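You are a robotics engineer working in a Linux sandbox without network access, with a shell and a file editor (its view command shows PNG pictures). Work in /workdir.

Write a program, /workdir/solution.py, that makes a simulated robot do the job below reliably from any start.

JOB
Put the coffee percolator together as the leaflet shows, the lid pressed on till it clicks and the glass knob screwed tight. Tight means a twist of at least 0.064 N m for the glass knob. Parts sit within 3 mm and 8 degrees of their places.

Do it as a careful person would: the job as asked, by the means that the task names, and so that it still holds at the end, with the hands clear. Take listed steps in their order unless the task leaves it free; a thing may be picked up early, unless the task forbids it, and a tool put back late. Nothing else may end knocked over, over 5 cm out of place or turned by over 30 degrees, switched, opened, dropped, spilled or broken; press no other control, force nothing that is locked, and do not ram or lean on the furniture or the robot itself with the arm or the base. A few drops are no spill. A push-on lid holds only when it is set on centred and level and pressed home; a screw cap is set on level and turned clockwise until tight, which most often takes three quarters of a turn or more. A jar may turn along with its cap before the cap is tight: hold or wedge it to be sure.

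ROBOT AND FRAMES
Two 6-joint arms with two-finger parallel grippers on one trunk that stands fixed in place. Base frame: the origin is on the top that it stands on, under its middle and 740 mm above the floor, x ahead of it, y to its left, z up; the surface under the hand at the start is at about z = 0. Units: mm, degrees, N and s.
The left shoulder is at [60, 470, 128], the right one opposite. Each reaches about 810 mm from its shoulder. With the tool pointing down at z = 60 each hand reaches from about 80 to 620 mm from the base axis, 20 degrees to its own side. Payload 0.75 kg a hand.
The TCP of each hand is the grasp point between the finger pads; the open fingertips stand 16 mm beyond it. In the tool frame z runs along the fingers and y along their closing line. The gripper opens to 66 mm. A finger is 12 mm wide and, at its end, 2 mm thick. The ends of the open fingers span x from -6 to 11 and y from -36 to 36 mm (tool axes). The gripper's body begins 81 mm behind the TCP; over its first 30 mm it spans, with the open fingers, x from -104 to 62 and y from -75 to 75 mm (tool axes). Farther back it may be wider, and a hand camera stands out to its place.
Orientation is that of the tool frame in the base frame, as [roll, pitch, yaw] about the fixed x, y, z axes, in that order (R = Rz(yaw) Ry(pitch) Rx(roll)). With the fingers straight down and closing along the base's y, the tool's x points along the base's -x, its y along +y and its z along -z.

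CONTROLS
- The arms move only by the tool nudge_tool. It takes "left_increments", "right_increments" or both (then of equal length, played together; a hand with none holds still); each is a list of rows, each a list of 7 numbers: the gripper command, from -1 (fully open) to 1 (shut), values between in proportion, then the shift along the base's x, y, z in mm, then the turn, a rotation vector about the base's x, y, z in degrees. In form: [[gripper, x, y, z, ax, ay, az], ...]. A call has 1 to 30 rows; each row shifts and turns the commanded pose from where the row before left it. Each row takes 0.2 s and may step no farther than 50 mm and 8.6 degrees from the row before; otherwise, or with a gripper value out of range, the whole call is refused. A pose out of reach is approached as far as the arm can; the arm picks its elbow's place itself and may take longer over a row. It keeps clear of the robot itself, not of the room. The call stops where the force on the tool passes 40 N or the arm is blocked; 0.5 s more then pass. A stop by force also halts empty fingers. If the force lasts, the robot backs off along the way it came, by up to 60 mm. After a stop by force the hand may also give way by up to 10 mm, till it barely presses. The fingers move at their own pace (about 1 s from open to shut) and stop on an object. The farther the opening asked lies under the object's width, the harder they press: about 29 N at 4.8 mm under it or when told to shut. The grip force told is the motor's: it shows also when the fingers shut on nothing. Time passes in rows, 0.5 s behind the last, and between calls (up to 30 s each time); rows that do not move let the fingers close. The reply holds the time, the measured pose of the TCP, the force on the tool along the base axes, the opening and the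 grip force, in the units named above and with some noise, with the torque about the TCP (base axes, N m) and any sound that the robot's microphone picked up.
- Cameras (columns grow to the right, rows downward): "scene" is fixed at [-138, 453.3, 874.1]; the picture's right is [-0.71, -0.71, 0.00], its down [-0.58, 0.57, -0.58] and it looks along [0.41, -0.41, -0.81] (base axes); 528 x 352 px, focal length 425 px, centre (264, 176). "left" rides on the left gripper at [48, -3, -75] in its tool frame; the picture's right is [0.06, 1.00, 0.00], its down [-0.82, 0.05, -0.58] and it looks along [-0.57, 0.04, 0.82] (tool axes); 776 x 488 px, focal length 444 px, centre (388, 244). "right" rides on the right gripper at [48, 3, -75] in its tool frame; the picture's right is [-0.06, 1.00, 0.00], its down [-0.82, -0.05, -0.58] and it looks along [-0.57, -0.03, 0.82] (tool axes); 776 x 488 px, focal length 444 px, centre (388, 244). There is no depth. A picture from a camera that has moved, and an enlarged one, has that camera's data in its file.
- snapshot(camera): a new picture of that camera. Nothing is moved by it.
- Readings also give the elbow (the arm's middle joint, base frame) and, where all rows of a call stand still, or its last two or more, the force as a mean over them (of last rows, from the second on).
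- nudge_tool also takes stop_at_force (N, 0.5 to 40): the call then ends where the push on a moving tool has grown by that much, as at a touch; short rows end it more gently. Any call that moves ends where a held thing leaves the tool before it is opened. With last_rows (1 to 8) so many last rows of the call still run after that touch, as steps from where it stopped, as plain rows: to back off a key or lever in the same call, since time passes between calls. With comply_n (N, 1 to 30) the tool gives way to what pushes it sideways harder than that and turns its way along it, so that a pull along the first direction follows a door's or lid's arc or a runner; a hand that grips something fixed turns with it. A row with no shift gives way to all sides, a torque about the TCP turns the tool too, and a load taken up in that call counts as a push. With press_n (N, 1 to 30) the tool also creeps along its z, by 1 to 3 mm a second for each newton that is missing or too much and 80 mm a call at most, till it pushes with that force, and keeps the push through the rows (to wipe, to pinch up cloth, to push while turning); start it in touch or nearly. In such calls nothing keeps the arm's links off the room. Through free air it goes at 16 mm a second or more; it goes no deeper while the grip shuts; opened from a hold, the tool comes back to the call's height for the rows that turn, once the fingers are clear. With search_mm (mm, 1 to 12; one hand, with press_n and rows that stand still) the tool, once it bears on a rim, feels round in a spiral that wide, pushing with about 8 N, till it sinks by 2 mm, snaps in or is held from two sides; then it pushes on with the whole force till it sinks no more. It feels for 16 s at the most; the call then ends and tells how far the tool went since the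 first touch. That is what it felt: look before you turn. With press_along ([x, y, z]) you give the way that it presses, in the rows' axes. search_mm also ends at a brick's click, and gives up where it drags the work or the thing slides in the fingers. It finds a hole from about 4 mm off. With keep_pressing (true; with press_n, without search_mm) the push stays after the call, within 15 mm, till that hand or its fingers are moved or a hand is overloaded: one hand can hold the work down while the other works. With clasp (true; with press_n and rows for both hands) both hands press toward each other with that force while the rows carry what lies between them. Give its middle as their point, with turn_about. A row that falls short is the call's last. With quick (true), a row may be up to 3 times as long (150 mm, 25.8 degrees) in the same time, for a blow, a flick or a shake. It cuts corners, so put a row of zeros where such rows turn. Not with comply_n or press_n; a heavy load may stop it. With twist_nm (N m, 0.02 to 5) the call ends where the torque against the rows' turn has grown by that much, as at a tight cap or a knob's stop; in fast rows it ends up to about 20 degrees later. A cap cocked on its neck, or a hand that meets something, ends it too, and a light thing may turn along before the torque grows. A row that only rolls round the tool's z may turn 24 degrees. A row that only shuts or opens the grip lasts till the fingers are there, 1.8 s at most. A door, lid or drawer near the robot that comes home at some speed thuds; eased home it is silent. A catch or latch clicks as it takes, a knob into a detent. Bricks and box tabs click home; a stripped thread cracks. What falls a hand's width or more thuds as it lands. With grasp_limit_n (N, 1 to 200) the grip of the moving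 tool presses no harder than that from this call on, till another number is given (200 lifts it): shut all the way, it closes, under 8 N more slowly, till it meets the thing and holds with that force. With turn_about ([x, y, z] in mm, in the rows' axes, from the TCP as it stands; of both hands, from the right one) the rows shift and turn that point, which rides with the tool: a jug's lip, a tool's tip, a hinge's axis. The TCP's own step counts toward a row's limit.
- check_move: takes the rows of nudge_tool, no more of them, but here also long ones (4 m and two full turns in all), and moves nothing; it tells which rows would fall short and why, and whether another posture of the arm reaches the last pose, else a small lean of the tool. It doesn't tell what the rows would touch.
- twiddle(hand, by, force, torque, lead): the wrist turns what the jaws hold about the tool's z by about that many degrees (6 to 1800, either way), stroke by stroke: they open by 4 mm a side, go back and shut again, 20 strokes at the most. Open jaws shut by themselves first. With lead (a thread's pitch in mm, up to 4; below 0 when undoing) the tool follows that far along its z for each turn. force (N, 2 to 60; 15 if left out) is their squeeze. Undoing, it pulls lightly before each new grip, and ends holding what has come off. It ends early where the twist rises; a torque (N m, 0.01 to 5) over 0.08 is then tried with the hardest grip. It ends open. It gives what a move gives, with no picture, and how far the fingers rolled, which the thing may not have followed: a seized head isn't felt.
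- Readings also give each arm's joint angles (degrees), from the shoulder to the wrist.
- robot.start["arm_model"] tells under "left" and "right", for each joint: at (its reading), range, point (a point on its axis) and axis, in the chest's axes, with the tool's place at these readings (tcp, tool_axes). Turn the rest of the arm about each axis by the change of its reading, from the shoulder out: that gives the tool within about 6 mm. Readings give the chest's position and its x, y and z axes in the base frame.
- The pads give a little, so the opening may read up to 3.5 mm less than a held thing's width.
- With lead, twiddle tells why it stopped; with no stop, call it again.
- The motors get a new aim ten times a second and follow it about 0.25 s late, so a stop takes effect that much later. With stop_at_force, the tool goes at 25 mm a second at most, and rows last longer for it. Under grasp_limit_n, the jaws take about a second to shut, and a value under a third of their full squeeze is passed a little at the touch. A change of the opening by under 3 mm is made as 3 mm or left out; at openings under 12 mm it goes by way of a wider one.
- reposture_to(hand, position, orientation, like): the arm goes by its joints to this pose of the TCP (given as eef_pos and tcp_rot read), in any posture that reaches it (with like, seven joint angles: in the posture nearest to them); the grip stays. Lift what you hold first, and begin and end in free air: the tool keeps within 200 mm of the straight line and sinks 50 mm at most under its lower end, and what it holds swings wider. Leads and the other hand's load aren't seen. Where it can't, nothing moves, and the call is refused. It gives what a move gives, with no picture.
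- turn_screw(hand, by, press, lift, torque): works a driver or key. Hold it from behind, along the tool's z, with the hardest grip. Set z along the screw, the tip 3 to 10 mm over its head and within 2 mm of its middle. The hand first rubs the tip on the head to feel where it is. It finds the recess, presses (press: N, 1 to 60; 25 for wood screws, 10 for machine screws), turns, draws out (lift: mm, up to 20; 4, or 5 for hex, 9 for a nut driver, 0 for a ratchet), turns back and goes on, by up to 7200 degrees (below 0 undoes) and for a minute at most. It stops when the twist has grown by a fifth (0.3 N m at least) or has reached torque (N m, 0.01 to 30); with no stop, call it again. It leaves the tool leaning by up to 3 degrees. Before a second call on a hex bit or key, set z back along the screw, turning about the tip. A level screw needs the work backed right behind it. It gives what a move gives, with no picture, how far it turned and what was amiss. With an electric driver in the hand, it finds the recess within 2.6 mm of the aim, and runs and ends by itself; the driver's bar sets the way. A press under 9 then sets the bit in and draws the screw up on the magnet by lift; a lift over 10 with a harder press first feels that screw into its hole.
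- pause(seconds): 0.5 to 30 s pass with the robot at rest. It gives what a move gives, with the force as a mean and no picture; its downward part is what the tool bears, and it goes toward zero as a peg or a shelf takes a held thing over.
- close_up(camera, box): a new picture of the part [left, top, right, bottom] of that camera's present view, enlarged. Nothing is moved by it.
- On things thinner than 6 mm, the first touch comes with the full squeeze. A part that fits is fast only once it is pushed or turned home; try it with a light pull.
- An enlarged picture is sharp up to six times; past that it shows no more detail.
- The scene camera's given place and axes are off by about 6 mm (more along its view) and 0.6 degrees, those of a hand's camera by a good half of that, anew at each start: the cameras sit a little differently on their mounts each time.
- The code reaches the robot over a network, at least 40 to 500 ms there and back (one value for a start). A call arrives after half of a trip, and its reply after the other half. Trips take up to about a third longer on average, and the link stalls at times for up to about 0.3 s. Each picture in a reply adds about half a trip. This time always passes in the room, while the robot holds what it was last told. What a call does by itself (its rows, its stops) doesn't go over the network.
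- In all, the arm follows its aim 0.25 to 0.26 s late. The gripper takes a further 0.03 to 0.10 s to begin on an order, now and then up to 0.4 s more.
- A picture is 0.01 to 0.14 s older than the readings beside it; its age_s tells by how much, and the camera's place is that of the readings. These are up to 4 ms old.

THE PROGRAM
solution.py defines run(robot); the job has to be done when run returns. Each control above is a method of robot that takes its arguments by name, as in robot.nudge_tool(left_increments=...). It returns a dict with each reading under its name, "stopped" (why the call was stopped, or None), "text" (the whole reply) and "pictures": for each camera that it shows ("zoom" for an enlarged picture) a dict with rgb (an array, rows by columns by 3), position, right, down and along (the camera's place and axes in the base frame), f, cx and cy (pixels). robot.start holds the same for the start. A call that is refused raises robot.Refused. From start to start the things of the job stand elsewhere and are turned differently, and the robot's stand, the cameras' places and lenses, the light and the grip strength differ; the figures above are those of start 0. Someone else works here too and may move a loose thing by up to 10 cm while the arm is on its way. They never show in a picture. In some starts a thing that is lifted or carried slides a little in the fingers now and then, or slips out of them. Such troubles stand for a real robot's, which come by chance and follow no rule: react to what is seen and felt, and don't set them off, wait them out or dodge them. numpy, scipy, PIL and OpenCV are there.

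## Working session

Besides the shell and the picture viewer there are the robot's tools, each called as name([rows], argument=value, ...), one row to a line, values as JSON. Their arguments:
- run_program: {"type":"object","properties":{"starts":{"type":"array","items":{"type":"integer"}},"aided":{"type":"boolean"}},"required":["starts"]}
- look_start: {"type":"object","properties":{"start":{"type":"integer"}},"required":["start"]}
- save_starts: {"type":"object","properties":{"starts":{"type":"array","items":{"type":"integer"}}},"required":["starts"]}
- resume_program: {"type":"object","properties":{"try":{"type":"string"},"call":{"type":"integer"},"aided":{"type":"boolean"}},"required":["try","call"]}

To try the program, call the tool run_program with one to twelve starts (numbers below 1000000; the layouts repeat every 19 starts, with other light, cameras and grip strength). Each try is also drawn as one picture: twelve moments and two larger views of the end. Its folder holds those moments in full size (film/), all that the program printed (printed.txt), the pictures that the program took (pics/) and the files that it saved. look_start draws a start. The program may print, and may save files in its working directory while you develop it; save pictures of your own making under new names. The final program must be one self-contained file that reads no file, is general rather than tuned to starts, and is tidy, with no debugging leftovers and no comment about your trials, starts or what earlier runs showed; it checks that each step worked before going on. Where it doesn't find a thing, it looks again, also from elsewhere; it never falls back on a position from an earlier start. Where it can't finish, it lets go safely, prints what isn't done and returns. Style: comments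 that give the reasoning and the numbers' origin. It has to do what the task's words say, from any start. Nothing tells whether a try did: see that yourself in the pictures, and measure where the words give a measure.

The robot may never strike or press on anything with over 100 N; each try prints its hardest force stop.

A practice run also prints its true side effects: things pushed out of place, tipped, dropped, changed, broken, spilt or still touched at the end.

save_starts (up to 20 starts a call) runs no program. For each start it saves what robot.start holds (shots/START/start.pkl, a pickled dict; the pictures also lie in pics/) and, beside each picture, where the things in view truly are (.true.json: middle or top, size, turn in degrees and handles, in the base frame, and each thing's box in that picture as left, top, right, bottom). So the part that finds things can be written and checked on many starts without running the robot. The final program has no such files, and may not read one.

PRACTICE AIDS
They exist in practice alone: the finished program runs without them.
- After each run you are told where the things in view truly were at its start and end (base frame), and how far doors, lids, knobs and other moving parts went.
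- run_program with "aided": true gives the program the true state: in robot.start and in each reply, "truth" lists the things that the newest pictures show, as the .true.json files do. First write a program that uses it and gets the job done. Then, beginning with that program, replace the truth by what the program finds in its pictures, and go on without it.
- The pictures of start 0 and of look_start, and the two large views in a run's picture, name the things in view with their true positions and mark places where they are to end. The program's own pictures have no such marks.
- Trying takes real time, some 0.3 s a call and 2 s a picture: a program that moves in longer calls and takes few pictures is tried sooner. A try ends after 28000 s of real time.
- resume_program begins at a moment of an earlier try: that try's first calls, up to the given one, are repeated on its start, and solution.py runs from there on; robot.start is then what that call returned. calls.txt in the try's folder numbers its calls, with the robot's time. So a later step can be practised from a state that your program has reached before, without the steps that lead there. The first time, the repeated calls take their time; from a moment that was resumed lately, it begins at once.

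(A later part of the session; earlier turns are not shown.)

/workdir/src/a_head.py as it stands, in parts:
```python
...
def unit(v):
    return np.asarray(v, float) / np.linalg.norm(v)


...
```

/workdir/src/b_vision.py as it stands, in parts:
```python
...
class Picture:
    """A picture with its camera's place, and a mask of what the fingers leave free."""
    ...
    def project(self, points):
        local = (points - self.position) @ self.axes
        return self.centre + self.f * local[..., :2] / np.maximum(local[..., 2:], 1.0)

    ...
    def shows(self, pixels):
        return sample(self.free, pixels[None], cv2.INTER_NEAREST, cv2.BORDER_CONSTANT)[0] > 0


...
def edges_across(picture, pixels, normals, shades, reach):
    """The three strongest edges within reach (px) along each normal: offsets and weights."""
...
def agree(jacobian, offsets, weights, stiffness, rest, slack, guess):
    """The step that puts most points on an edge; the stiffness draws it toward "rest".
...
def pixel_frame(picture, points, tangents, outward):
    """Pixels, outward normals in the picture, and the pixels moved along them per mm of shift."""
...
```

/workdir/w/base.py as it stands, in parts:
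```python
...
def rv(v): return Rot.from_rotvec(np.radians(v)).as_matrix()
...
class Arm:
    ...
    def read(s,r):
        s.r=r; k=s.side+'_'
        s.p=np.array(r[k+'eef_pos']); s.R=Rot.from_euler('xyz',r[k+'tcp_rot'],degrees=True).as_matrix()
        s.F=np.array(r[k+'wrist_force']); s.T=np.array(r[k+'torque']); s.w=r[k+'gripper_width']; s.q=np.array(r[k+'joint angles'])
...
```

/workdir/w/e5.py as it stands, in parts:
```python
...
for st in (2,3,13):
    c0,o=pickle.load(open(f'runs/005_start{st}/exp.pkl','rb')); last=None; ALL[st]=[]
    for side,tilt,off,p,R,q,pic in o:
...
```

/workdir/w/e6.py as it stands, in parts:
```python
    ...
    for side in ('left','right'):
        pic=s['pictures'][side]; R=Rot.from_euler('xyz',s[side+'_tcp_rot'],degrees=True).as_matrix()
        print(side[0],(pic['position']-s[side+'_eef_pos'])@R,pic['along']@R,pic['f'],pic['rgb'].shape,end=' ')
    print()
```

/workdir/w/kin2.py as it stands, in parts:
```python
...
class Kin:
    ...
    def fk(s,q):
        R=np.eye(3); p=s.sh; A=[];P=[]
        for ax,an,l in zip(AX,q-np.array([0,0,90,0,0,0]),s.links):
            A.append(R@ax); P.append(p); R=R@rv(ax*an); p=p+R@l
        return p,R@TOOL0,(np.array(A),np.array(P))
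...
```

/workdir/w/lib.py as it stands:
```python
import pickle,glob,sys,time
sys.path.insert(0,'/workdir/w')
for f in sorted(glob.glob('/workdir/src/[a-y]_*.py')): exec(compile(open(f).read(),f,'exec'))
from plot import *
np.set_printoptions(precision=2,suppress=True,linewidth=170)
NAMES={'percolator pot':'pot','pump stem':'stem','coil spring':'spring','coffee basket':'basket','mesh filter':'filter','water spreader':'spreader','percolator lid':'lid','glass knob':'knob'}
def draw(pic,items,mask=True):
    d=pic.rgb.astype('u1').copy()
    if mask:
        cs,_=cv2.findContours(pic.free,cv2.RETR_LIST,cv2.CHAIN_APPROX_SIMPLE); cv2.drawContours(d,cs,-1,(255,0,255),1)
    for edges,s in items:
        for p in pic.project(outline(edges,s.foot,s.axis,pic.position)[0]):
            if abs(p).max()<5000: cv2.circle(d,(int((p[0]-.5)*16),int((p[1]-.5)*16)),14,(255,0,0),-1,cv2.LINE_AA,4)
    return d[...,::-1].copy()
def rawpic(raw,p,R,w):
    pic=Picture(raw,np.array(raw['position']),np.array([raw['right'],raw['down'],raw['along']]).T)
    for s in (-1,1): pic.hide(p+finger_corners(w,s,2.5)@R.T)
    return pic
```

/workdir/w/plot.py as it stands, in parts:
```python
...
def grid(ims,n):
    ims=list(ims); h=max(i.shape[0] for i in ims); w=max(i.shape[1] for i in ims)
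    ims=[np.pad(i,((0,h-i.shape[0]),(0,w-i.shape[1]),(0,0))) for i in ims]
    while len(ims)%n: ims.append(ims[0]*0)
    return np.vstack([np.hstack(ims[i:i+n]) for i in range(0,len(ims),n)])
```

View /workdir/w/a.png

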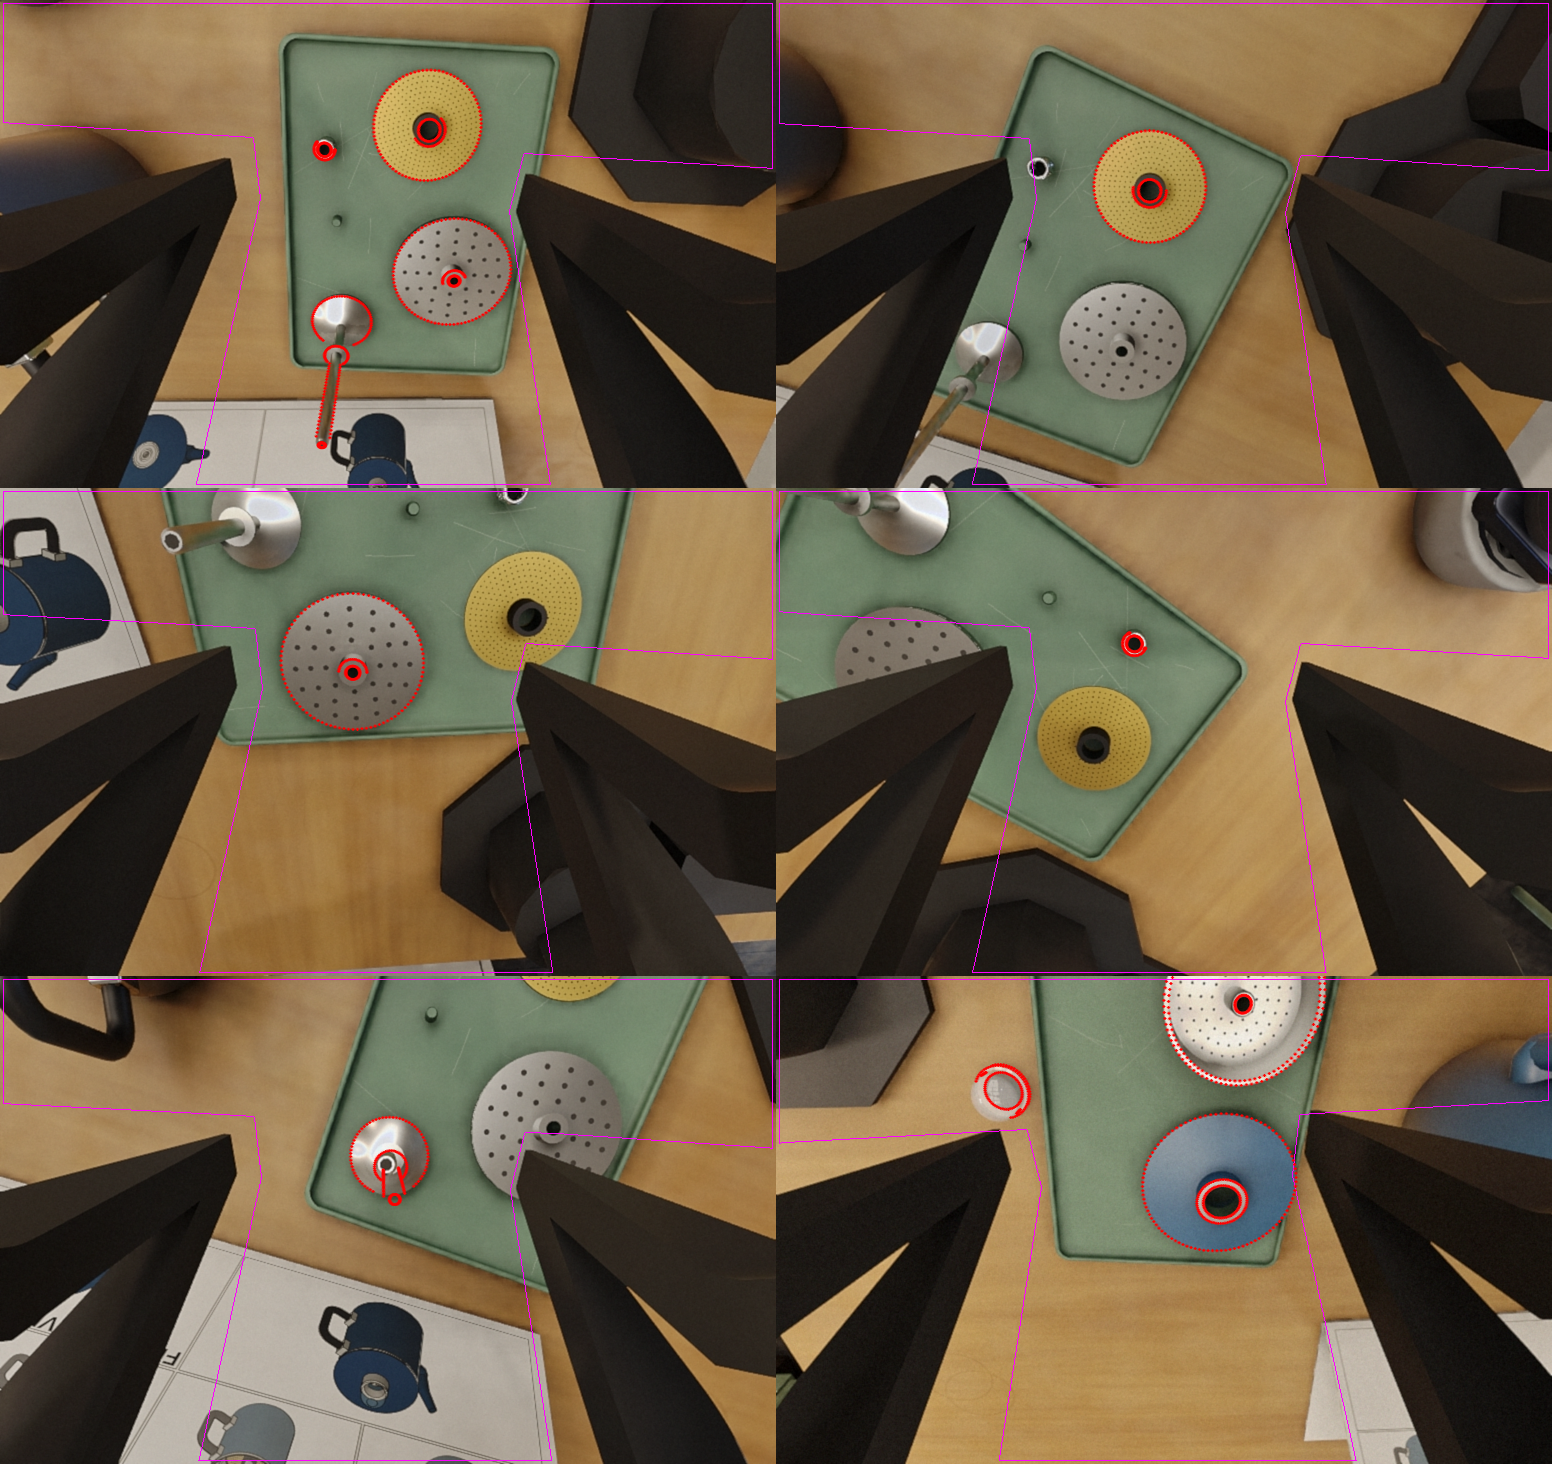

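View /workdir/start0/pics/000_scene.png

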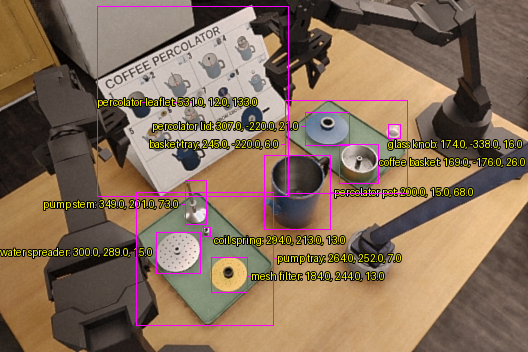

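```bash
cd /workdir; cat w/plot.py; head -c 3000 w/truth.txt; ls shots/0 shots/0/*; cat shots/0/pics/*scene.true.json | head -c 2500
```

```text
import numpy as np, cv2
COL=[(0,0,220),(0,160,0),(220,0,0),(0,160,200),(200,0,200),(160,160,0),(0,0,0),(128,128,128)]
def panel(Y,W=1400,H=250,title='',X=None,dots=False):
    Y=np.asarray(Y,float).reshape(len(Y),-1); im=np.full((H,W,3),255,np.uint8)
    X=np.arange(len(Y)) if X is None else np.asarray(X)
    lo,hi=np.nanmin(Y),np.nanmax(Y); hi+=1e-9
    st=10**np.floor(np.log10((hi-lo)/2)); st*= 1 if (hi-lo)/st<8 else 2 if (hi-lo)/st<16 else 5
    fy=lambda y:H-8-(y-lo)/(hi-lo)*(H-16); fx=lambda x:50+(x-X.min())/(np.ptp(X)+1e-9)*(W-60)
    for g in np.arange(np.ceil(lo/st)*st,hi,st):
        cv2.line(im,(45,int(fy(g))),(W,int(fy(g))),(225,225,225)); cv2.putText(im,'%.3g'%round(g,6),(2,int(fy(g))+4),0,.4,(0,0,0))
    for k in range(Y.shape[1]):
        ok=np.isfinite(Y[:,k]); P=np.c_[fx(X[ok]),fy(Y[ok,k])].astype(np.int32)
        if dots:
            for p in P: cv2.circle(im,tuple(int(v) for v in p),2,COL[k%8],-1)
        else: cv2.polylines(im,[P],False,COL[k%8],1,cv2.LINE_AA)
    cv2.putText(im,title,(60,14),0,.5,(0,0,0)); return im
def grid(ims,n):
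    ims=list(ims); h=max(i.shape[0] for i in ims); w=max(i.shape[1] for i in ims)
    ims=[np.pad(i,((0,h-i.shape[0]),(0,w-i.shape[1]),(0,0))) for i in ims]
    while len(ims)%n: ims.append(ims[0]*0)
    return np.vstack([np.hstack(ims[i:i+n]) for i in range(0,len(ims),n)])
== 0 [389.7, 336.2, 264.0] [282.0, -54.5, 262.8] [60.0, 470.0, 0.0] [-0.1, 0.1, 128.1] 65.9
   basket tray        [245, -220, 6] [190, 270, 11] -90 
   coffee basket      [169, -176, 26] [88, 88, 42] -34 
   coil spring        [294, 213, 13] [15, 15, 16] 109 
   glass knob         [174, -338, 16] [36, 36, 32] -144 
   mesh filter        [184, 244, 13] [77, 77, 16] -84 
   percolator leaflet [531, 12, 133] [420, 193, 265] -94 
   percolator lid     [307, -220, 21] [116, 116, 32] -90 
   percolator pot     [200, 15, 68] [201, 112, 135] -92 
   pump stem          [349, 201, 73] [50, 50, 135] -91 
   pump tray          [264, 252, 7] [190, 270, 14] -91 
   water spreader     [300, 289, 15] [94, 94, 19] -91 
== 1 [309.4, 172.5, 264.6] [271.7, -95.0, 290.3] [60.0, 470.0, 0.0] [-0.1, 0.1, 128.0] 65.9
   basket tray        [245, -270, 6] [190, 270, 11] -90 
   coffee basket      [172, -238, 26] [88, 88, 42] -90 
   percolator leaflet [523, -54, 133] [420, 193, 265] -92 
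   percolator lid     [319, -235, 21] [116, 116, 32] 47 
   percolator pot     [229, -33, 68] [201, 112, 135] -33 
   pump stem          [339, 175, 73] [50, 50, 135] -85 
   pump tray          [250, 217, 7] [190, 270, 14] -85 
   water spreader     [281, 258, 15] [94, 94, 19] -85 
== 2 [322.6, 143.8, 264.7] [336.7, -101.7, 263.8] [60.0, 470.0, 0.0] [-0.2, -0.1, 127.9] 66.1
   basket tray        [264, -287, 6] [190, 270, 11] -82 
   coffee basket      [187, -266, 26] [88, 88, 42] -82 
   coil spring        [250, 171, 13] [15, 15, 16] -47 
   glass knob         [220, -345, 21] [36, 36, 32] -148 
   mesh filter        [240, 262, 13] [77, 77, 16] -95 
   percolator leaflet [577, -54, 133] [420, 193, 265] -87 
   percolator lid     [325, -278, 21] [116, 116, 32] -82 
   percolator pot     [274, -51, 68] [201, 112, 135] 32 
   pump stem          [393, 167, 73] [50, 50, 135] -95 
   pump tray          [312, 224, 7] [190, 270, 14] -95 
   water spreader     [350, 259, 15] [94, 94, 19] -95 
== 3 [275.5, 223.2, 310.0] [284.3, -35.1, 263.2] [60.0, 470.0, 0.0] [0.2, -0.2, 128.1] 65.9
   basket tray        [169, -212, 6] [190, 270, 11] -94 
   coffee basket      [98, -175, 26] [88, 88, 42] -94 
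   coil spring        [132, 195, 13] [15, 15, 16] 25 
   glass knob         [154, -333, 16] [36, 36, 32] 143 
   mesh filter        [115, 267, 13] [77, 77, 16] 171 
   percolator leaflet [465, 143, 133] [420, 193, 265] -87 
   percolator lid     [228, -180, 21] [116, 116, 32] -80 
   percolator pot     [189, 12, 68] [201, 112, 135] 23 
   pump stem          [278, 207, 73] [50, 50, 135] -90 
   pump tray          [193, 257, 7] [190, 270, 14] -90 
   water spreader     [228, 295, 15] [94, 94, 19] -90 
== 4 [340.1, 243.7, 265.2] [276.5, -79.9, 285.8] [60.0, 470.0, 0.0] [-0.1, 0.1, 128.0] 66.0
   basket tray        [294, -224, 6] [190, 270, 11] -88 
   coffee basket      [206, -208, 26] [88, 88, 42] 98 
   coil spring        [248, 219, 13] [15, 15, 16] 0 
   glass knob         [233, -336, 18] [36, 36, 32] 25 12
   mshots/0/start.pkl

shots/0:
pics
start.pkl

shots/0/pics:
000_left.json
000_left.png
000_left.true.json
000_right.json
000_right.png
000_right.true.json
000_scene.json
000_scene.png
000_scene.true.json
{"time_s": 0.0, "things": [{"name": "percolator pot", "centre": [200.0, 15.0, 68.0], "size": [201.0, 112.0, 135.0], "yaw": -92.0, "tilt": 0, "foot_top_z": [0.0, 135.0], "box": [264, 155, 330, 229]}, {"name": "pump stem", "centre": [349.0, 201.0, 73.0], "size": [50.0, 50.0, 135.0], "yaw": -91.0, "tilt": 0, "foot_top_z": [5.0, 140.0], "box": [185, 180, 206, 224]}, {"name": "coil spring", "centre": [294.0, 213.0, 13.0], "size": [15.0, 15.0, 16.0], "yaw": 109.0, "tilt": 0, "foot_top_z": [5.0, 21.0], "box": [203, 227, 210, 236]}, {"name": "coffee basket", "centre": [169.0, -176.0, 26.0], "size": [88.0, 88.0, 42.0], "yaw": -34.0, "tilt": 0, "foot_top_z": [5.0, 47.0], "box": [339, 144, 378, 183]}, {"name": "mesh filter", "centre": [184.0, 244.0, 13.0], "size": [77.0, 77.0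, 16.0], "yaw": -84.0, "tilt": 0, "foot_top_z": [5.0, 21.0], "box": [211, 257, 247, 292]}, {"name": "water spreader", "centre": [300.0, 289.0, 15.0], "size": [94.0, 94.0, 19.0], "yaw": -91.0, "tilt": 0, "foot_top_z": [5.0, 24.0], "box": [156, 232, 200, 273]}, {"name": "percolator lid", "centre": [307.0, -220.0, 21.0], "size": [116.0, 116.0, 32.0], "yaw": -90.0, "tilt": 0, "foot_top_z": [5.0, 37.0], "box": [305, 112, 349, 145]}, {"name": "glass knob", "centre": [174.0, -338.0, 16.0], "size": [36.0, 36.0, 32.0], "yaw": -144.0, "tilt": 0, "foot_top_z": [0.0, 32.0], "box": [388, 124, 400, 138]}, {"name": "pump tray", "centre": [264.0, 252.0, 7.0], "size": [190.0, 270.0, 14.0], "yaw": -91.0, "tilt": 0, "foot_top_z": [0.0, 14.0], "box": [136, 192, 273, 325]}, {"name": "basket tray", "centre": [245.0, -220.0, 6.0], "size": [190.0, 270.0, 11.0], "yaw": -90.0, "tilt": 0, "foot_top_z": [0.0, 11.0], "box": [285, 100, 407, 193]}, {"name": "percolator leaflet", "centre": [531.0, 12.0, 133.0], "size": [420.0, 193.0, 265.0], "yaw": -94.0, "tilt": 0, "foot_top_z": [0.0, 265.0], "box": [97, 6, 288, 196]}]}
```

```bash
cd /workdir; cat > w/e10.py <<'E'
exec(open('w/lib.py').read()); exec(open('w/base.py').read()); exec(open('w/kin2.py').read())
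OBS=pickle.load(open('w/obs.pkl','rb'))
for st in OBS:
  S=pickle.load(open(f'shots/{st}/start.pkl','rb'))
  for side in ('left','right'):
    K=Kin(S,side)
    O=[o for o in OBS[st] if o[0]==side and o[9]>.75 and o[10]>.5 and o[1] in('pot','filter','spreader','lid','basket')]
    def model(x,o):
        q=o[5]; p,R,(A,P)=K.fk(q)
        arm=lambda j:np.cross(p-P[j],[0,0,-1.])@A[j]/400
        dq=x[:6]+x[6:11]@np.array([[0,arm(1),0,0,0,0],[0,0,arm(2),0,0,0],[0,0,0,arm(3),0,0],[0,0,0,0,arm(4),0],[0,np.cross(P[2]-P[1],[0,0,-1.])@A[1]/400,0,0,0,0]])
        p2,R2,_=K.fk(q+dq)
        cam=R.T@(o[6]-p); M=rv(x[11:14])
        f=M@(R.T@(o[7]-p)-cam)+cam+x[14:17]
        return p2+R2@f, R2@M@R.T@o[8]
    for name,sig in (('off',[1]+[2]*5+[1e-3]*5+[1e-3]*3+[3]*3),('off+mount',[1]+[2]*5+[1e-3]*5+[.4]*3+[3]*3),('all',[1]+[2]*5+[2]*5+[.4]*3+[3]*3)):
        def res(x):
            r=[]
            for o in O:
                f,a=model(x,o); r+=[*(f-o[2])/1,*a[:2]*57.3/.5]
            return np.r_[r,x/sig]
        s=least_squares(res,np.zeros(17),loss='soft_l1'); r=res(s.x)[:-17].reshape(-1,5)*[1,1,1,.5,.5]
        print(st,side,name,len(O),'rms',np.sqrt((r**2).mean(0)),'med',np.median(abs(r),0)); 
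        if name!='off+mount': print('    ',s.x)
    for k in ('pot','filter','spreader','lid','basket'):
        m=[i for i,o in enumerate(O) if o[1]==k]
        if m: print('      ',k,r[m].mean(0),r[m].std(0))
E
python3 w/e10.py
```

```text
3 left off 20 rms [0.67 1.26 0.69 0.6  0.45] med [0.32 0.99 0.38 0.4  0.3 ]
     [ 2.2   0.17  0.29 -3.75  0.22  0.03  0.   -0.   -0.    0.    0.   -0.    0.   -0.    4.76  2.01  0.26]
3 left off+mount 20 rms [0.72 1.27 0.58 0.48 0.39] med [0.43 1.08 0.41 0.47 0.27]
3 left all 20 rms [0.69 1.15 0.47 0.44 0.43] med [0.41 0.77 0.24 0.44 0.22]
     [ 2.17 -0.12  0.28 -3.71  0.33  0.1  -0.11  0.03  0.39  0.47  0.63 -0.19  0.47 -0.02  2.37  1.18  0.81]
       pot [-0.4  -0.64  0.11  0.45 -0.19] [0.41 0.8  0.35 0.16 0.09]
       filter [ 1.01 -0.68 -0.14  0.09  0.27] [0.33 0.44 0.22 0.18 0.25]
       spreader [0.02 1.33 0.02 0.33 0.18] [0.42 0.59 0.66 0.4  0.59]
3 right off 21 rms [5.1  1.62 0.57 0.92 0.61] med [4.88 0.71 0.44 0.63 0.31]
     [ 1.58  0.98  0.18 -3.36 -3.84 -0.16 -0.   -0.   -0.   -0.   -0.    0.    0.   -0.   -1.64  0.15 -0.84]
3 right off+mount 21 rms [5.03 1.63 0.55 0.95 0.51] med [4.93 0.75 0.4  0.57 0.29]
3 right all 21 rms [4.81 1.18 0.51 0.99 0.51] med [4.78 0.9  0.38 0.72 0.25]
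     [ 1.38  0.96  0.77 -3.23 -4.41 -0.46  0.4  -0.24 -2.81 -3.25 -0.63  0.46 -0.29 -0.04 -1.84  1.87 -4.27]
       pot [-2.16 -1.08  0.25  0.54 -0.41] [1.45 0.9  0.43 0.51 0.3 ]
       spreader [-0.66  1.96 -0.38  0.63 -0.26] [0. 0. 0. 0. 0.]
       lid [ 6.08  0.57 -0.2   0.75 -0.17] [0.84 0.42 0.61 0.09 0.17]
       basket [ 5.65 -0.82 -0.19 -0.34 -0.08] [1.27 0.71 0.21 1.48 0.75]
8 left off 20 rms [0.98 1.52 1.25 0.47 0.29] med [0.63 1.27 0.53 0.3  0.25]
     [-0.25  0.81 -0.45  2.56  0.32 -0.42  0.    0.   -0.    0.    0.    0.   -0.   -0.   -2.04 -1.05 -1.09]
8 left off+mount 20 rms [0.9  1.54 0.97 0.4  0.34] med [0.61 1.31 0.49 0.32 0.26]
8 left all 20 rms [0.95 1.5  0.69 0.36 0.41] med [0.68 1.08 0.38 0.21 0.33]
     [-0.23  0.03 -0.41  2.53  0.41 -0.4   0.75 -0.07  0.16  0.73 -0.72  0.02 -0.21 -0.01 -1.11 -0.97  0.66]
       pot [-0.92 -0.72  0.08 -0.04 -0.03] [0.84 0.39 0.29 0.2  0.34]
       filter [0.23 0.97 0.25 0.16 0.44] [0.49 0.55 0.56 0.25 0.29]
       spreader [ 0.54  1.44 -0.14  0.51  0.26] [0.89 1.34 0.7  0.14 0.22]
       basket [ 0.25 -2.98 -1.81  0.3   0.23] [0. 0. 0. 0. 0.]
8 right off 22 rms [2.03 2.26 1.97 0.46 0.6 ] med [1.64 0.78 1.15 0.41 0.15]
     [ 0.26 -0.12  1.28  0.63 -2.58 -1.22  0.   -0.    0.   -0.    0.   -0.   -0.   -0.    4.03  1.65 -7.06]
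8 right off+mount 22 rms [2.05 2.29 1.59 0.41 0.59] med [1.47 0.78 1.09 0.4  0.18]
8 right all 22 rms [1.74 1.98 0.81 0.4  0.61] med [1.17 1.07 0.48 0.24 0.3 ]
     [  0.23  -0.9    2.2    0.64  -3.69  -1.17   0.69   0.2   -2.01  -4.2    0.12  -0.13  -0.38  -0.06   4.95   1.18 -10.84]
       pot [-1.99 -2.42  0.59  0.33 -0.11] [1.06 1.44 0.55 0.14 0.29]
       filter [ 0.79  4.11 -1.89  0.12 -0.54] [0. 0. 0. 0. 0.]
       spreader [ 0.6   0.53  0.01  0.47 -0.26] [0. 0. 0. 0. 0.]
       lid [ 1.33  0.99 -0.26  0.17 -0.15] [1.04 0.59 0.52 0.12 0.15]
       basket [ 0.94 -0.32 -0.28  0.35 -0.07] [0.98 0.84 0.74 0.44 0.99]
13 left off 22 rms [1.35 3.65 1.83 0.55 0.66] med [0.81 1.14 0.5  0.36 0.42]
     [ 1.23  0.6  -0.69 -0.05  2.25  1.45 -0.    0.   -0.    0.   -0.   -0.    0.    0.   -2.39  1.27  0.35]
13 left off+mount 22 rms [1.23 3.67 1.52 0.55 0.61] med [0.78 1.27 0.31 0.36 0.25]
13 left all 22 rms [1.12 3.62 1.46 0.43 0.64] med [0.6  1.33 0.32 0.3  0.3 ]
     [ 1.26  1.03 -1.31 -0.06  2.67  1.59 -0.13  0.16 -0.16  1.24 -0.45 -0.03  0.29  0.03 -3.81  1.19  0.98]
       pot [-0.83 -0.83 -0.03 -0.43 -0.23] [1.18 0.73 0.43 0.17 0.42]
       filter [-0.02 -0.3  -0.27 -0.1   0.02] [0.52 1.21 0.52 0.38 0.4 ]
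       spreader [-0.4   1.17  0.48 -0.18  0.08] [0.61 1.68 0.67 0.42 0.7 ]
       lid [ 1.98  2.41 -1.92 -0.5   0.15] [0. 0. 0. 0. 0.]
       basket [ 2.04 15.44  5.94  0.26 -1.8 ] [0. 0. 0. 0. 0.]
13 right off 23 rms [2.06 2.26 1.05 0.43 0.59] med [0.8  1.47 0.94 0.37 0.47]
     [-0.69  0.28 -0.25  0.72  0.42 -2.41 -0.   -0.   -0.   -0.   -0.    0.    0.   -0.    0.23 -1.94  3.66]
13 right off+mount 23 rms [2.05 2.21 1.09 0.27 0.32] med [0.74 1.45 0.51 0.15 0.16]
13 right all 23 rms [2.02 2.   1.15 0.3  0.36] med [0.74 1.26 0.44 0.18 0.22]
     [-0.76  0.05  0.43  0.79 -0.13 -2.37  0.39 -0.29 -1.36 -1.99 -0.47  0.31  0.31 -0.06 -1.54 -0.47  0.19]
       pot [-2.   -1.6   0.45  0.02 -0.15] [1.79 1.14 0.54 0.2  0.33]
       filter [ 0.74  5.88 -3.79 -0.07 -0.6 ] [0. 0. 0. 0. 0.]
       spreader [ 0.42  1.33 -0.42  0.49  0.1 ] [0. 0. 0. 0. 0.]
       lid [ 0.94 -0.67  0.57 -0.09 -0.03] [1.98 1.01 0.79 0.24 0.29]
       basket [ 0.41  1.21 -0.91 -0.1   0.17] [0.32 0.97 0.14 0.41 0.38]
```

```bash
cd /workdir; cat w/e7.py; cat w/e8.py; cat > w/e11.py <<'E'
exec(open('w/lib.py').read())
o=pickle.load(open('runs/005_start2/exp.pkl','rb'))
print(type(o),len(o))
for x in o[:60]:
    print([ (type(y).__name__ if isinstance(y,(dict,np.ndarray)) else y) for y in x] if isinstance(x,(list,tuple)) else type(x))
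E
python3 w/e11.py | cut -c1-200 | head -50
```

```text
import sys; sys.path.insert(0,'w')
from fit1 import *
from plot import *
ims=[]
for st in (3,8,13):
    tr,o=pickle.load(open(f'runs/007_start{st}/exp.pkl','rb'))
    ov=[x for x in o if x[1]=='over']
    for i in (0,1,4,5): ims.append(cv2.resize(ov[i][5]['rgb'][...,::-1],None,fx=.5,fy=.5,interpolation=cv2.INTER_AREA))
cv2.imwrite('w/b.png',grid(ims,4))
o={x[0]:x for x in pickle.load(open('runs/003_start0/survey.pkl','rb'))}
ims=[]
def go(nm,rings,c,a,free,Ls=(14,8,3,2),k=2,sa=5,n0=1):
    pic=o[nm][k]; d=pic['rgb'].copy(); a=unit([*np.radians(a),1])
    c,a,rr,fr,sd=rfit(pic,rings[:n0],c,a,Ls=(25,8,3),sa=sa)
    c,a,rr,fr,sd=rfit(pic,rings,c,a,Ls=Ls,free=free,draw=d,tries=20000,sa=sa)
    print(nm,c,np.degrees(a[:2]),np.array([r[:2] for r in rr]).ravel(),fr,round(sd,2)); ims.append(d[::-1,::-1,::-1])
go('basket',[[44,42],[41.5,42],[4.5,42],[41.5,2,None,(-1,0.3)]],[168.4,-169,2.5],[-1.5,-.6],[(1,0),(2,0),(2,1),(3,1)],n0=2)
go('basket2',[[44,42],[41.5,42],[4.5,42],[44,0,None,(1,0.3)]],[172,-163,6],[-2,-.9],[(1,0),(2,0),(2,1),(3,1)],n0=2)
go('pot2',[[55,135,-B],[52.7,135,B],[26,3,None,(-1,0)],[27.5,7],[30,7]],[200,30,0],[-1.4,0],[(1,0),(2,0),(3,0),(3,1),(4,0),(4,1)],n0=2)
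go('lid2',[[58,10,None,(1,-.3)],[18,31.6],[13.3,31.6],[58,7.5,None,(1,.2)],[18,18,None,(1,.2)]],[310,-214,7],[-2,-1],[(1,1),(2,1),(3,1),(4,1)],n0=3)
go('stem',[[25,3,None,(1,-.5)],[25,0,None,(1,.3)],[9,46],[9,44,None,(1,.3)],[3,135]],[354,196,5],[-1.5,-1.5],[(1,1),(2,0),(2,1),(3,1),(4,1)],sa=.5)
go('knob2',[[18,10,None,(1,-.5)],[18,6,None,(1,.3)],[12.7,6],[16,10,None,(1,.3)]],[174,-334,1],[-2,-.6],[(1,1),(2,0),(2,1),(3,0)],sa=2)
cv2.imwrite('w/a.png',grid(ims,2))
import sys; sys.path.insert(0,'w')
from fit1 import *
from plot import *
from scipy.ndimage import maximum_filter
o={x[0]:x for x in pickle.load(open('runs/003_start0/survey.pkl','rb'))}
def scan(pic,c,a,rs,zs,arc,top=6):
    img=cv2.GaussianBlur(pic['rgb'].astype('f4'),(0,0),.7); u=unit(np.cross(a,np.cross(pic['position']-c,a))); v=np.cross(a,u)
    th=np.radians(np.r_[np.linspace(*arc,30),-np.linspace(*arc,30)]); S=np.zeros((len(rs),len(zs)))
    for i,r in enumerate(rs):
        f=lambda t:proj(pic,c+zs[:,None,None]*a+r*(np.cos(t)[:,None]*u+np.sin(t)[:,None]*v))
        P=f(th); T=f(th+.01)-P; N=T[...,::-1]*[1,-1]; N/=np.linalg.norm(N,axis=2)[...,None]
        g=lambda Q:cv2.remap(img,(Q[...,0]-.5).astype('f4'),(Q[...,1]-.5).astype('f4'),1)
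        S[i]=np.sqrt(np.linalg.norm(g(P+N*.6)-g(P-N*.6),axis=2)).mean(1)
    pk=np.argwhere(S==maximum_filter(S,(7,11))); pk=sorted(pk,key=lambda k:-S[tuple(k)])[:top]
    print('   ',arc,' '.join('(%.2f,%.1f|%.1f)'%(rs[i],zs[j],S[i,j]) for i,j in pk))
def go(nm,rings,c,a,scans,sa=5,Ls=(25,8,3,2)):
    pic=o[nm][2]; a=unit([*np.radians(a),1])
    c,a,rr,fr,sd=rfit(pic,rings,c,a,Ls=Ls,sa=sa,tries=5000); print(nm,c,np.degrees(a[:2]),fr,round(sd,2))
    for r0,r1,z0,z1,arc in scans: scan(pic,c,a,np.arange(r0,r1,.05),np.arange(z0,z1,.1),arc)
N=(0,90);F=(90,180);A=(0,180)
go('basket',[[44,42],[4.45,41]],[168.9,-169.2,5.5],[-1.7,-1.1],[(40,45,39,45,A),(3.5,8,37,43,A),(39,43,0,5,F)],Ls=(3,2))
go('basket2',[[44,42],[4.45,41]],[167.8,-172,9.7],[-2,-.8],[(40,45,39,45,A),(3.5,8,36,43,A)],Ls=(3,2))
go('pot2',[[55,135,-B],[52.8,135,B]],[201.6,35.6,3],[-1.6,-1.7],[(51,57,128,137,A),(23,33,0,11,A),(23,33,0,11,F),(23,33,0,11,N),(48,55,0,8,F)],Ls=(3,2))
go('stem',[[25,3,None,(1,-.5)],[9,50]],[353.8,194.9,6.5],[-1.1,-1.6],[(23,27,-3,6,N),(7,11,44,53,N),(3,5,8,18,N),(1.5,5,128,138,A)],sa=.3,Ls=(3,2))
go('knob',[[18,10,None,(1,-.3)],[12.7,6]],[174.6,-333.8,1],[-1.9,-.6],[(11,19,0,24,A),(11,19,0,24,N)],sa=.5,Ls=(3,2))
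go('knob2',[[18,10,None,(1,-.5)],[18,6,None,(1,.3)],[12.7,6],[16,10]],[174,-334,1],[-2,-.6],[(11,19,-4,30,A),(11,19,-4,30,N)],sa=2)
go('spreader2',[[47,7],[4.5,19]],[305.3,283.8,5.3],[-1.5,-1.5],[(43,49,-2,9,N),(7,11,5,20,N)],Ls=(3,2))
go('lid2',[[58,10,None,(1,-.3)],[18,31.6],[13.3,31.6]],[303,-215.9,12.5],[-2,-.4],[(48,56,-3,6,(0,45))],Ls=(3,2))
<class 'tuple'> 2
<class 'numpy.ndarray'>
[('right', 0, (0, 0, 0), array([260.4, -74.7, 190.9]), array([[-0.45, -0.89,  0.  ],
       [-0.89,  0.45,  0.  ],
       [-0.  , -0.  , -1.  ]]), array([63.2, 16.7,  0. , 74.8, -0.1, 88.5, -0.2]), {'position': array([ 236.4, -115.8,  265.5]), 'right': array([-0.87,  0.5 , -0.  ]), 'down': array([0.41, 0.71, 0.58]
        [191, 152, 107],
        [193, 155, 105],
        ...,
        [157, 112,  63],
        [158, 113,  64],
        [158, 113,  64]],

       [[192, 159, 109],
        [192, 157, 106],
        [190, 155, 104],
        ...,
        [163, 118,  70],
        [160, 118,  69],
        [161, 121,  68]],

       [[194, 157, 108],
        [193, 156, 106],
        [194, 155, 106],
        ...,
        [163, 121,  71],
        [161, 120,  71],
        [159, 120,  68]],

       ...,

       [[ 66,  58,  49],
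        [ 65,  56,  47],
        [ 63,  55,  46],
        ...,
        [ 36,  29,  25],
        [ 36,  29,  25],
        [ 36,  29,  27]],

       [[ 68,  56,  50],
        [ 63,  52,  44],
        [ 56,  47,  41],
        ...,
        [ 36,  34,  29],
        [ 35,  29,  24],
        [ 36,  30,  25]],

       [[ 69,  56,  50],
        [ 65,  53,  48],
        [ 58,  48,  45],
        ...,
```

```bash
cd /workdir; cat > w/e11.py <<'E'
exec(open('w/lib.py').read())
_,o=pickle.load(open('runs/005_start2/exp.pkl','rb'))
for x in o:
    print(len(x),[ (type(y).__name__ if isinstance(y,(dict,np.ndarray)) else y) for y in x])
E
python3 w/e11.py | cut -c1-120 | tail -22; cat > w/e12.py <<'E'
exec(open('w/lib.py').read())
ims=[]
for st in (1,5,7,11):
    S=pickle.load(open(f'shots/{st}/start.pkl','rb'))
    im=S['pictures']['left']['rgb']
    ims.append((255*(im/255.)**.55).astype('u1')[...,::-1])
cv2.imwrite('w/a.png',grid(ims,2))
E
python3 w/e12.py
```

```text
7 ['left', 20, (0, -30, 0), 'ndarray', 'ndarray', 'ndarray', 'dict']
7 ['left', 20, (0, -60, 0), 'ndarray', 'ndarray', 'ndarray', 'dict']
7 ['left', 20, (0, -30, 0), 'ndarray', 'ndarray', 'ndarray', 'dict']
7 ['left', 20, (0, 0, 0), 'ndarray', 'ndarray', 'ndarray', 'dict']
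7 ['left', 20, (0, 30, 0), 'ndarray', 'ndarray', 'ndarray', 'dict']
7 ['left', 20, (0, 60, 0), 'ndarray', 'ndarray', 'ndarray', 'dict']
7 ['left', 20, (0, 30, 0), 'ndarray', 'ndarray', 'ndarray', 'dict']
7 ['left', 20, (0, 0, 0), 'ndarray', 'ndarray', 'ndarray', 'dict']
7 ['left', 20, (-40, 0, 0), 'ndarray', 'ndarray', 'ndarray', 'dict']
7 ['left', 20, (0, 0, 0), 'ndarray', 'ndarray', 'ndarray', 'dict']
7 ['left', 20, (20, 0, 0), 'ndarray', 'ndarray', 'ndarray', 'dict']
7 ['left', 20, (0, 0, 0), 'ndarray', 'ndarray', 'ndarray', 'dict']
7 ['left', 20, (0, 0, 30), 'ndarray', 'ndarray', 'ndarray', 'dict']
7 ['left', 20, (0, 0, 0), 'ndarray', 'ndarray', 'ndarray', 'dict']
7 ['left', 20, (0, 0, -25), 'ndarray', 'ndarray', 'ndarray', 'dict']
7 ['left', 20, (0, 0, 0), 'ndarray', 'ndarray', 'ndarray', 'dict']
7 ['left', 'grip', 66.1, 'ndarray', 'ndarray', 'ndarray', 'dict']
7 ['left', 'grip', 50.0, 'ndarray', 'ndarray', 'ndarray', 'dict']
7 ['left', 'grip', 32.9, 'ndarray', 'ndarray', 'ndarray', 'dict']
7 ['left', 'grip', 16.9, 'ndarray', 'ndarray', 'ndarray', 'dict']
7 ['left', 'grip', 7.9, 'ndarray', 'ndarray', 'ndarray', 'dict']
7 ['left', 'grip', 0.0, 'ndarray', 'ndarray', 'ndarray', 'dict']
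```

View /workdir/w/a.png

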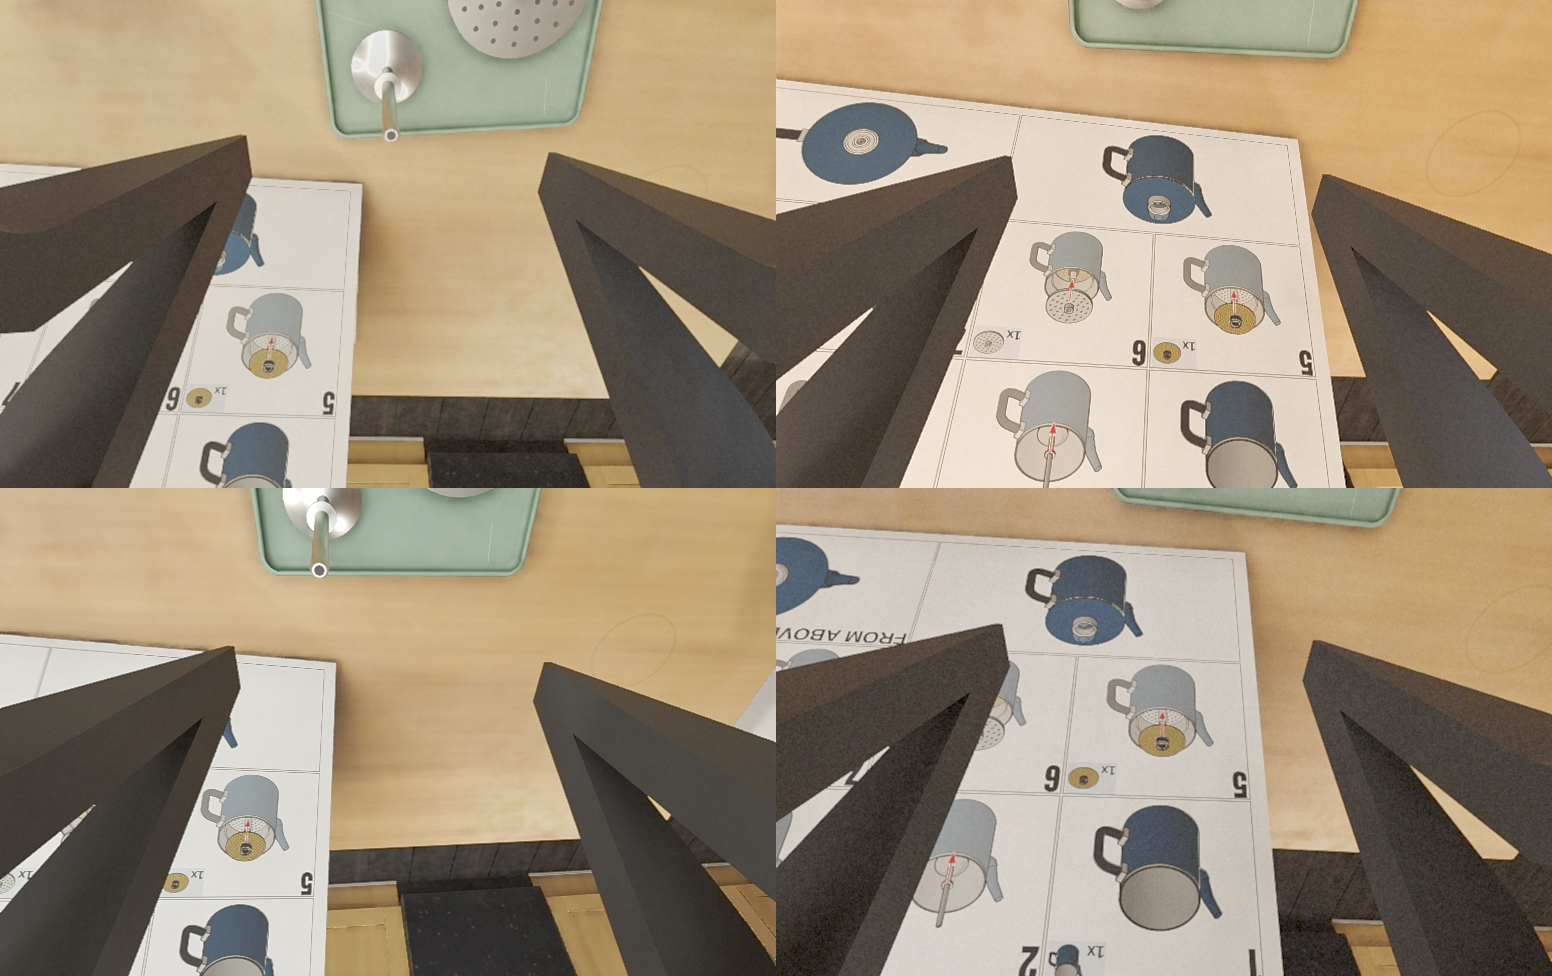

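```bash
cd /workdir; cat > w/e13.py <<'E'
exec(open('w/lib.py').read())
D=[]
for st in range(20):
    S=pickle.load(open(f'shots/{st}/start.pkl','rb'))
    for side in ('left','right'):
        D.append(((st,side),np.array(S[side+'_eef_pos']),Rotation.from_euler('xyz',S[side+'_tcp_rot'],degrees=True).as_matrix(),S[side+'_gripper_width'],S['pictures'][side]))
for st in (2,3,13):
    for x in pickle.load(open(f'runs/005_start{st}/exp.pkl','rb'))[1]:
        if x[1]=='grip' and x[2]>5: D.append(((st,x[0]),x[3],x[4],x[2],x[6]))
keys=sorted({d[0] for d in D})
m=np.array([6,15.3,-4,14.5, -20,0., 1.5, 17,13])
def model(m,w):
    out=[]
    for s in (-1,1):
        a=np.array([m[0],0,m[1]]); b=np.array([m[2],0,m[3]]); c=np.array([m[4],m[5],-20]); a2=a+[0,m[6],0]; d=np.array([m[7],m[8],-10])
        for p,q,o,n in ((a,b,[0,-1,0],8),(b,c,[0,-1,0],14),(a2,d,[1,0,1],14)):
            t=np.linspace(.12,.88,n)[:,None]; f=np.array([1,s,1])
            out.append(((p+t*(q-p)+[0,w/2,0])*f,np.tile(unit(q-p)*f,(n,1)),np.tile(o*f,(n,1))))
    return [np.concatenate(c) for c in zip(*out)]
pics=[Picture(d[4],d[2].T@(np.array(d[4]['position'])-d[1]),d[2].T@np.array([d[4]['right'],d[4]['down'],d[4]['along']]).T) for d in D]
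sh={k:np.zeros(3) for k in keys}
for it,reach in enumerate((40,20,10,6,4,4)):
    tg=[]
    for d,pic in zip(D,pics):
        P,T,O=model(m,d[3]); px,n,J=pixel_frame(pic,P+sh[d[0]],T,O)
        off,w=edges_across(pic,px,n,np.tile(LIGHT,(len(P),1)),reach); w=w*pic.shows(px)[:,None]
        if it==0 or it==1:
            step,h=agree(J,off,w,np.eye(3)*.05,-sh[d[0]],3.,True); k=abs(off-(J@step)[:,None]).argmin(1)
        else: k=abs(off).argmin(1)
        o=off[np.arange(len(k)),k]; ww=w[np.arange(len(k)),k]*(abs(o)<100); tg.append((px+n*np.where(ww>0,o,0)[:,None],n,ww))
    def res(x):
        r=[]
        for d,pic,(t,n,w) in zip(D,pics,tg):
            i=keys.index(d[0]); P=model(x[:9],d[3])[0]+x[9+3*i:12+3*i]; r.append(((pic.project(P)-t)*n).sum(1)*w)
        return np.r_[np.concatenate(r),x[9:]/3*.5,(x[:9]-m)*.2]
    s=least_squares(res,np.r_[m,np.concatenate([sh[k] for k in keys])],loss='soft_l1',f_scale=.7,max_nfev=12); m=s.x[:9]
    sh={k:s.x[9+3*i:12+3*i] for i,k in enumerate(keys)}; r=s.fun[:len(D)*72]
    print(m,np.median(abs(r)),np.percentile(abs(r),90))
A=np.array(list(sh.values())); print(A.mean(0),A.std(0),abs(A).max(0)); print(A[::2].mean(0),A[1::2].mean(0))
print(np.median(r.reshape(-1,72),0))
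ims=[]
for i in (2,11,42,44):
    im=(255*(pics[i].rgb/255.)**.55).astype('u1')[...,::-1].copy()
    for p in pics[i].project(model(m,D[i][3])[0]+sh[D[i][0]]): cv2.circle(im,(int(p[0]),int(p[1])),2,(0,0,255),-1)
    ims.append(im)
cv2.imwrite('w/a.png',grid(ims,2))
E
time python3 w/e13.py
```

```text
[  6.74  17.88  -2.07  15.05 -22.     3.71   1.81  14.81  13.24] 3.17187746167449 13.529759886264243
[  6.83  17.31  -2.26  17.27 -16.48   3.87   3.31  12.91  14.06] 0.7291617045931753 5.472609756078476
[  7.26  17.15  -2.64  17.18 -16.09   3.76   1.98  12.68  14.2 ] 0.38517842337051444 1.4691044564875413
[  7.34  16.62  -2.58  16.69 -15.85   3.7    1.92  12.59  14.06] 0.3732255192181624 1.2957782728843923
[  7.37  16.54  -2.56  16.62 -15.78   3.69   1.92  12.58  14.06] 0.36723641811441887 1.2269716795579446
[  7.4   16.49  -2.53  16.57 -15.73   3.69   1.9   12.6   14.04] 0.3702120446908769 1.2058299016527179
[0.03 0.57 0.44] [3.56 2.12 4.28] [ 8.14  7.8  15.19]
[-0.5   0.48  0.12] [0.56 0.65 0.77]
[ 0.05  0.06  0.08  0.    0.04  0.04  0.    0.    0.   -0.02 -0.01  0.04  0.03  0.05  0.01  0.03  0.06  0.01  0.02  0.    0.    0.    0.07  0.09  0.03  0.12  0.11  0.11
  0.19  0.14  0.1   0.07  0.12  0.12  0.11  0.1  -0.08 -0.14 -0.09 -0.12 -0.14 -0.12 -0.19 -0.09  0.02  0.03  0.02  0.04  0.03  0.03 -0.   -0.01  0.01  0.01 -0.03 -0.
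  0.03  0.   -0.09 -0.12 -0.11 -0.07 -0.13 -0.02 -0.03 -0.09 -0.03 -0.08 -0.15 -0.18 -0.07 -0.19]
real	1m4.917s
user	1m13.364s
sys	0m0.684s
```

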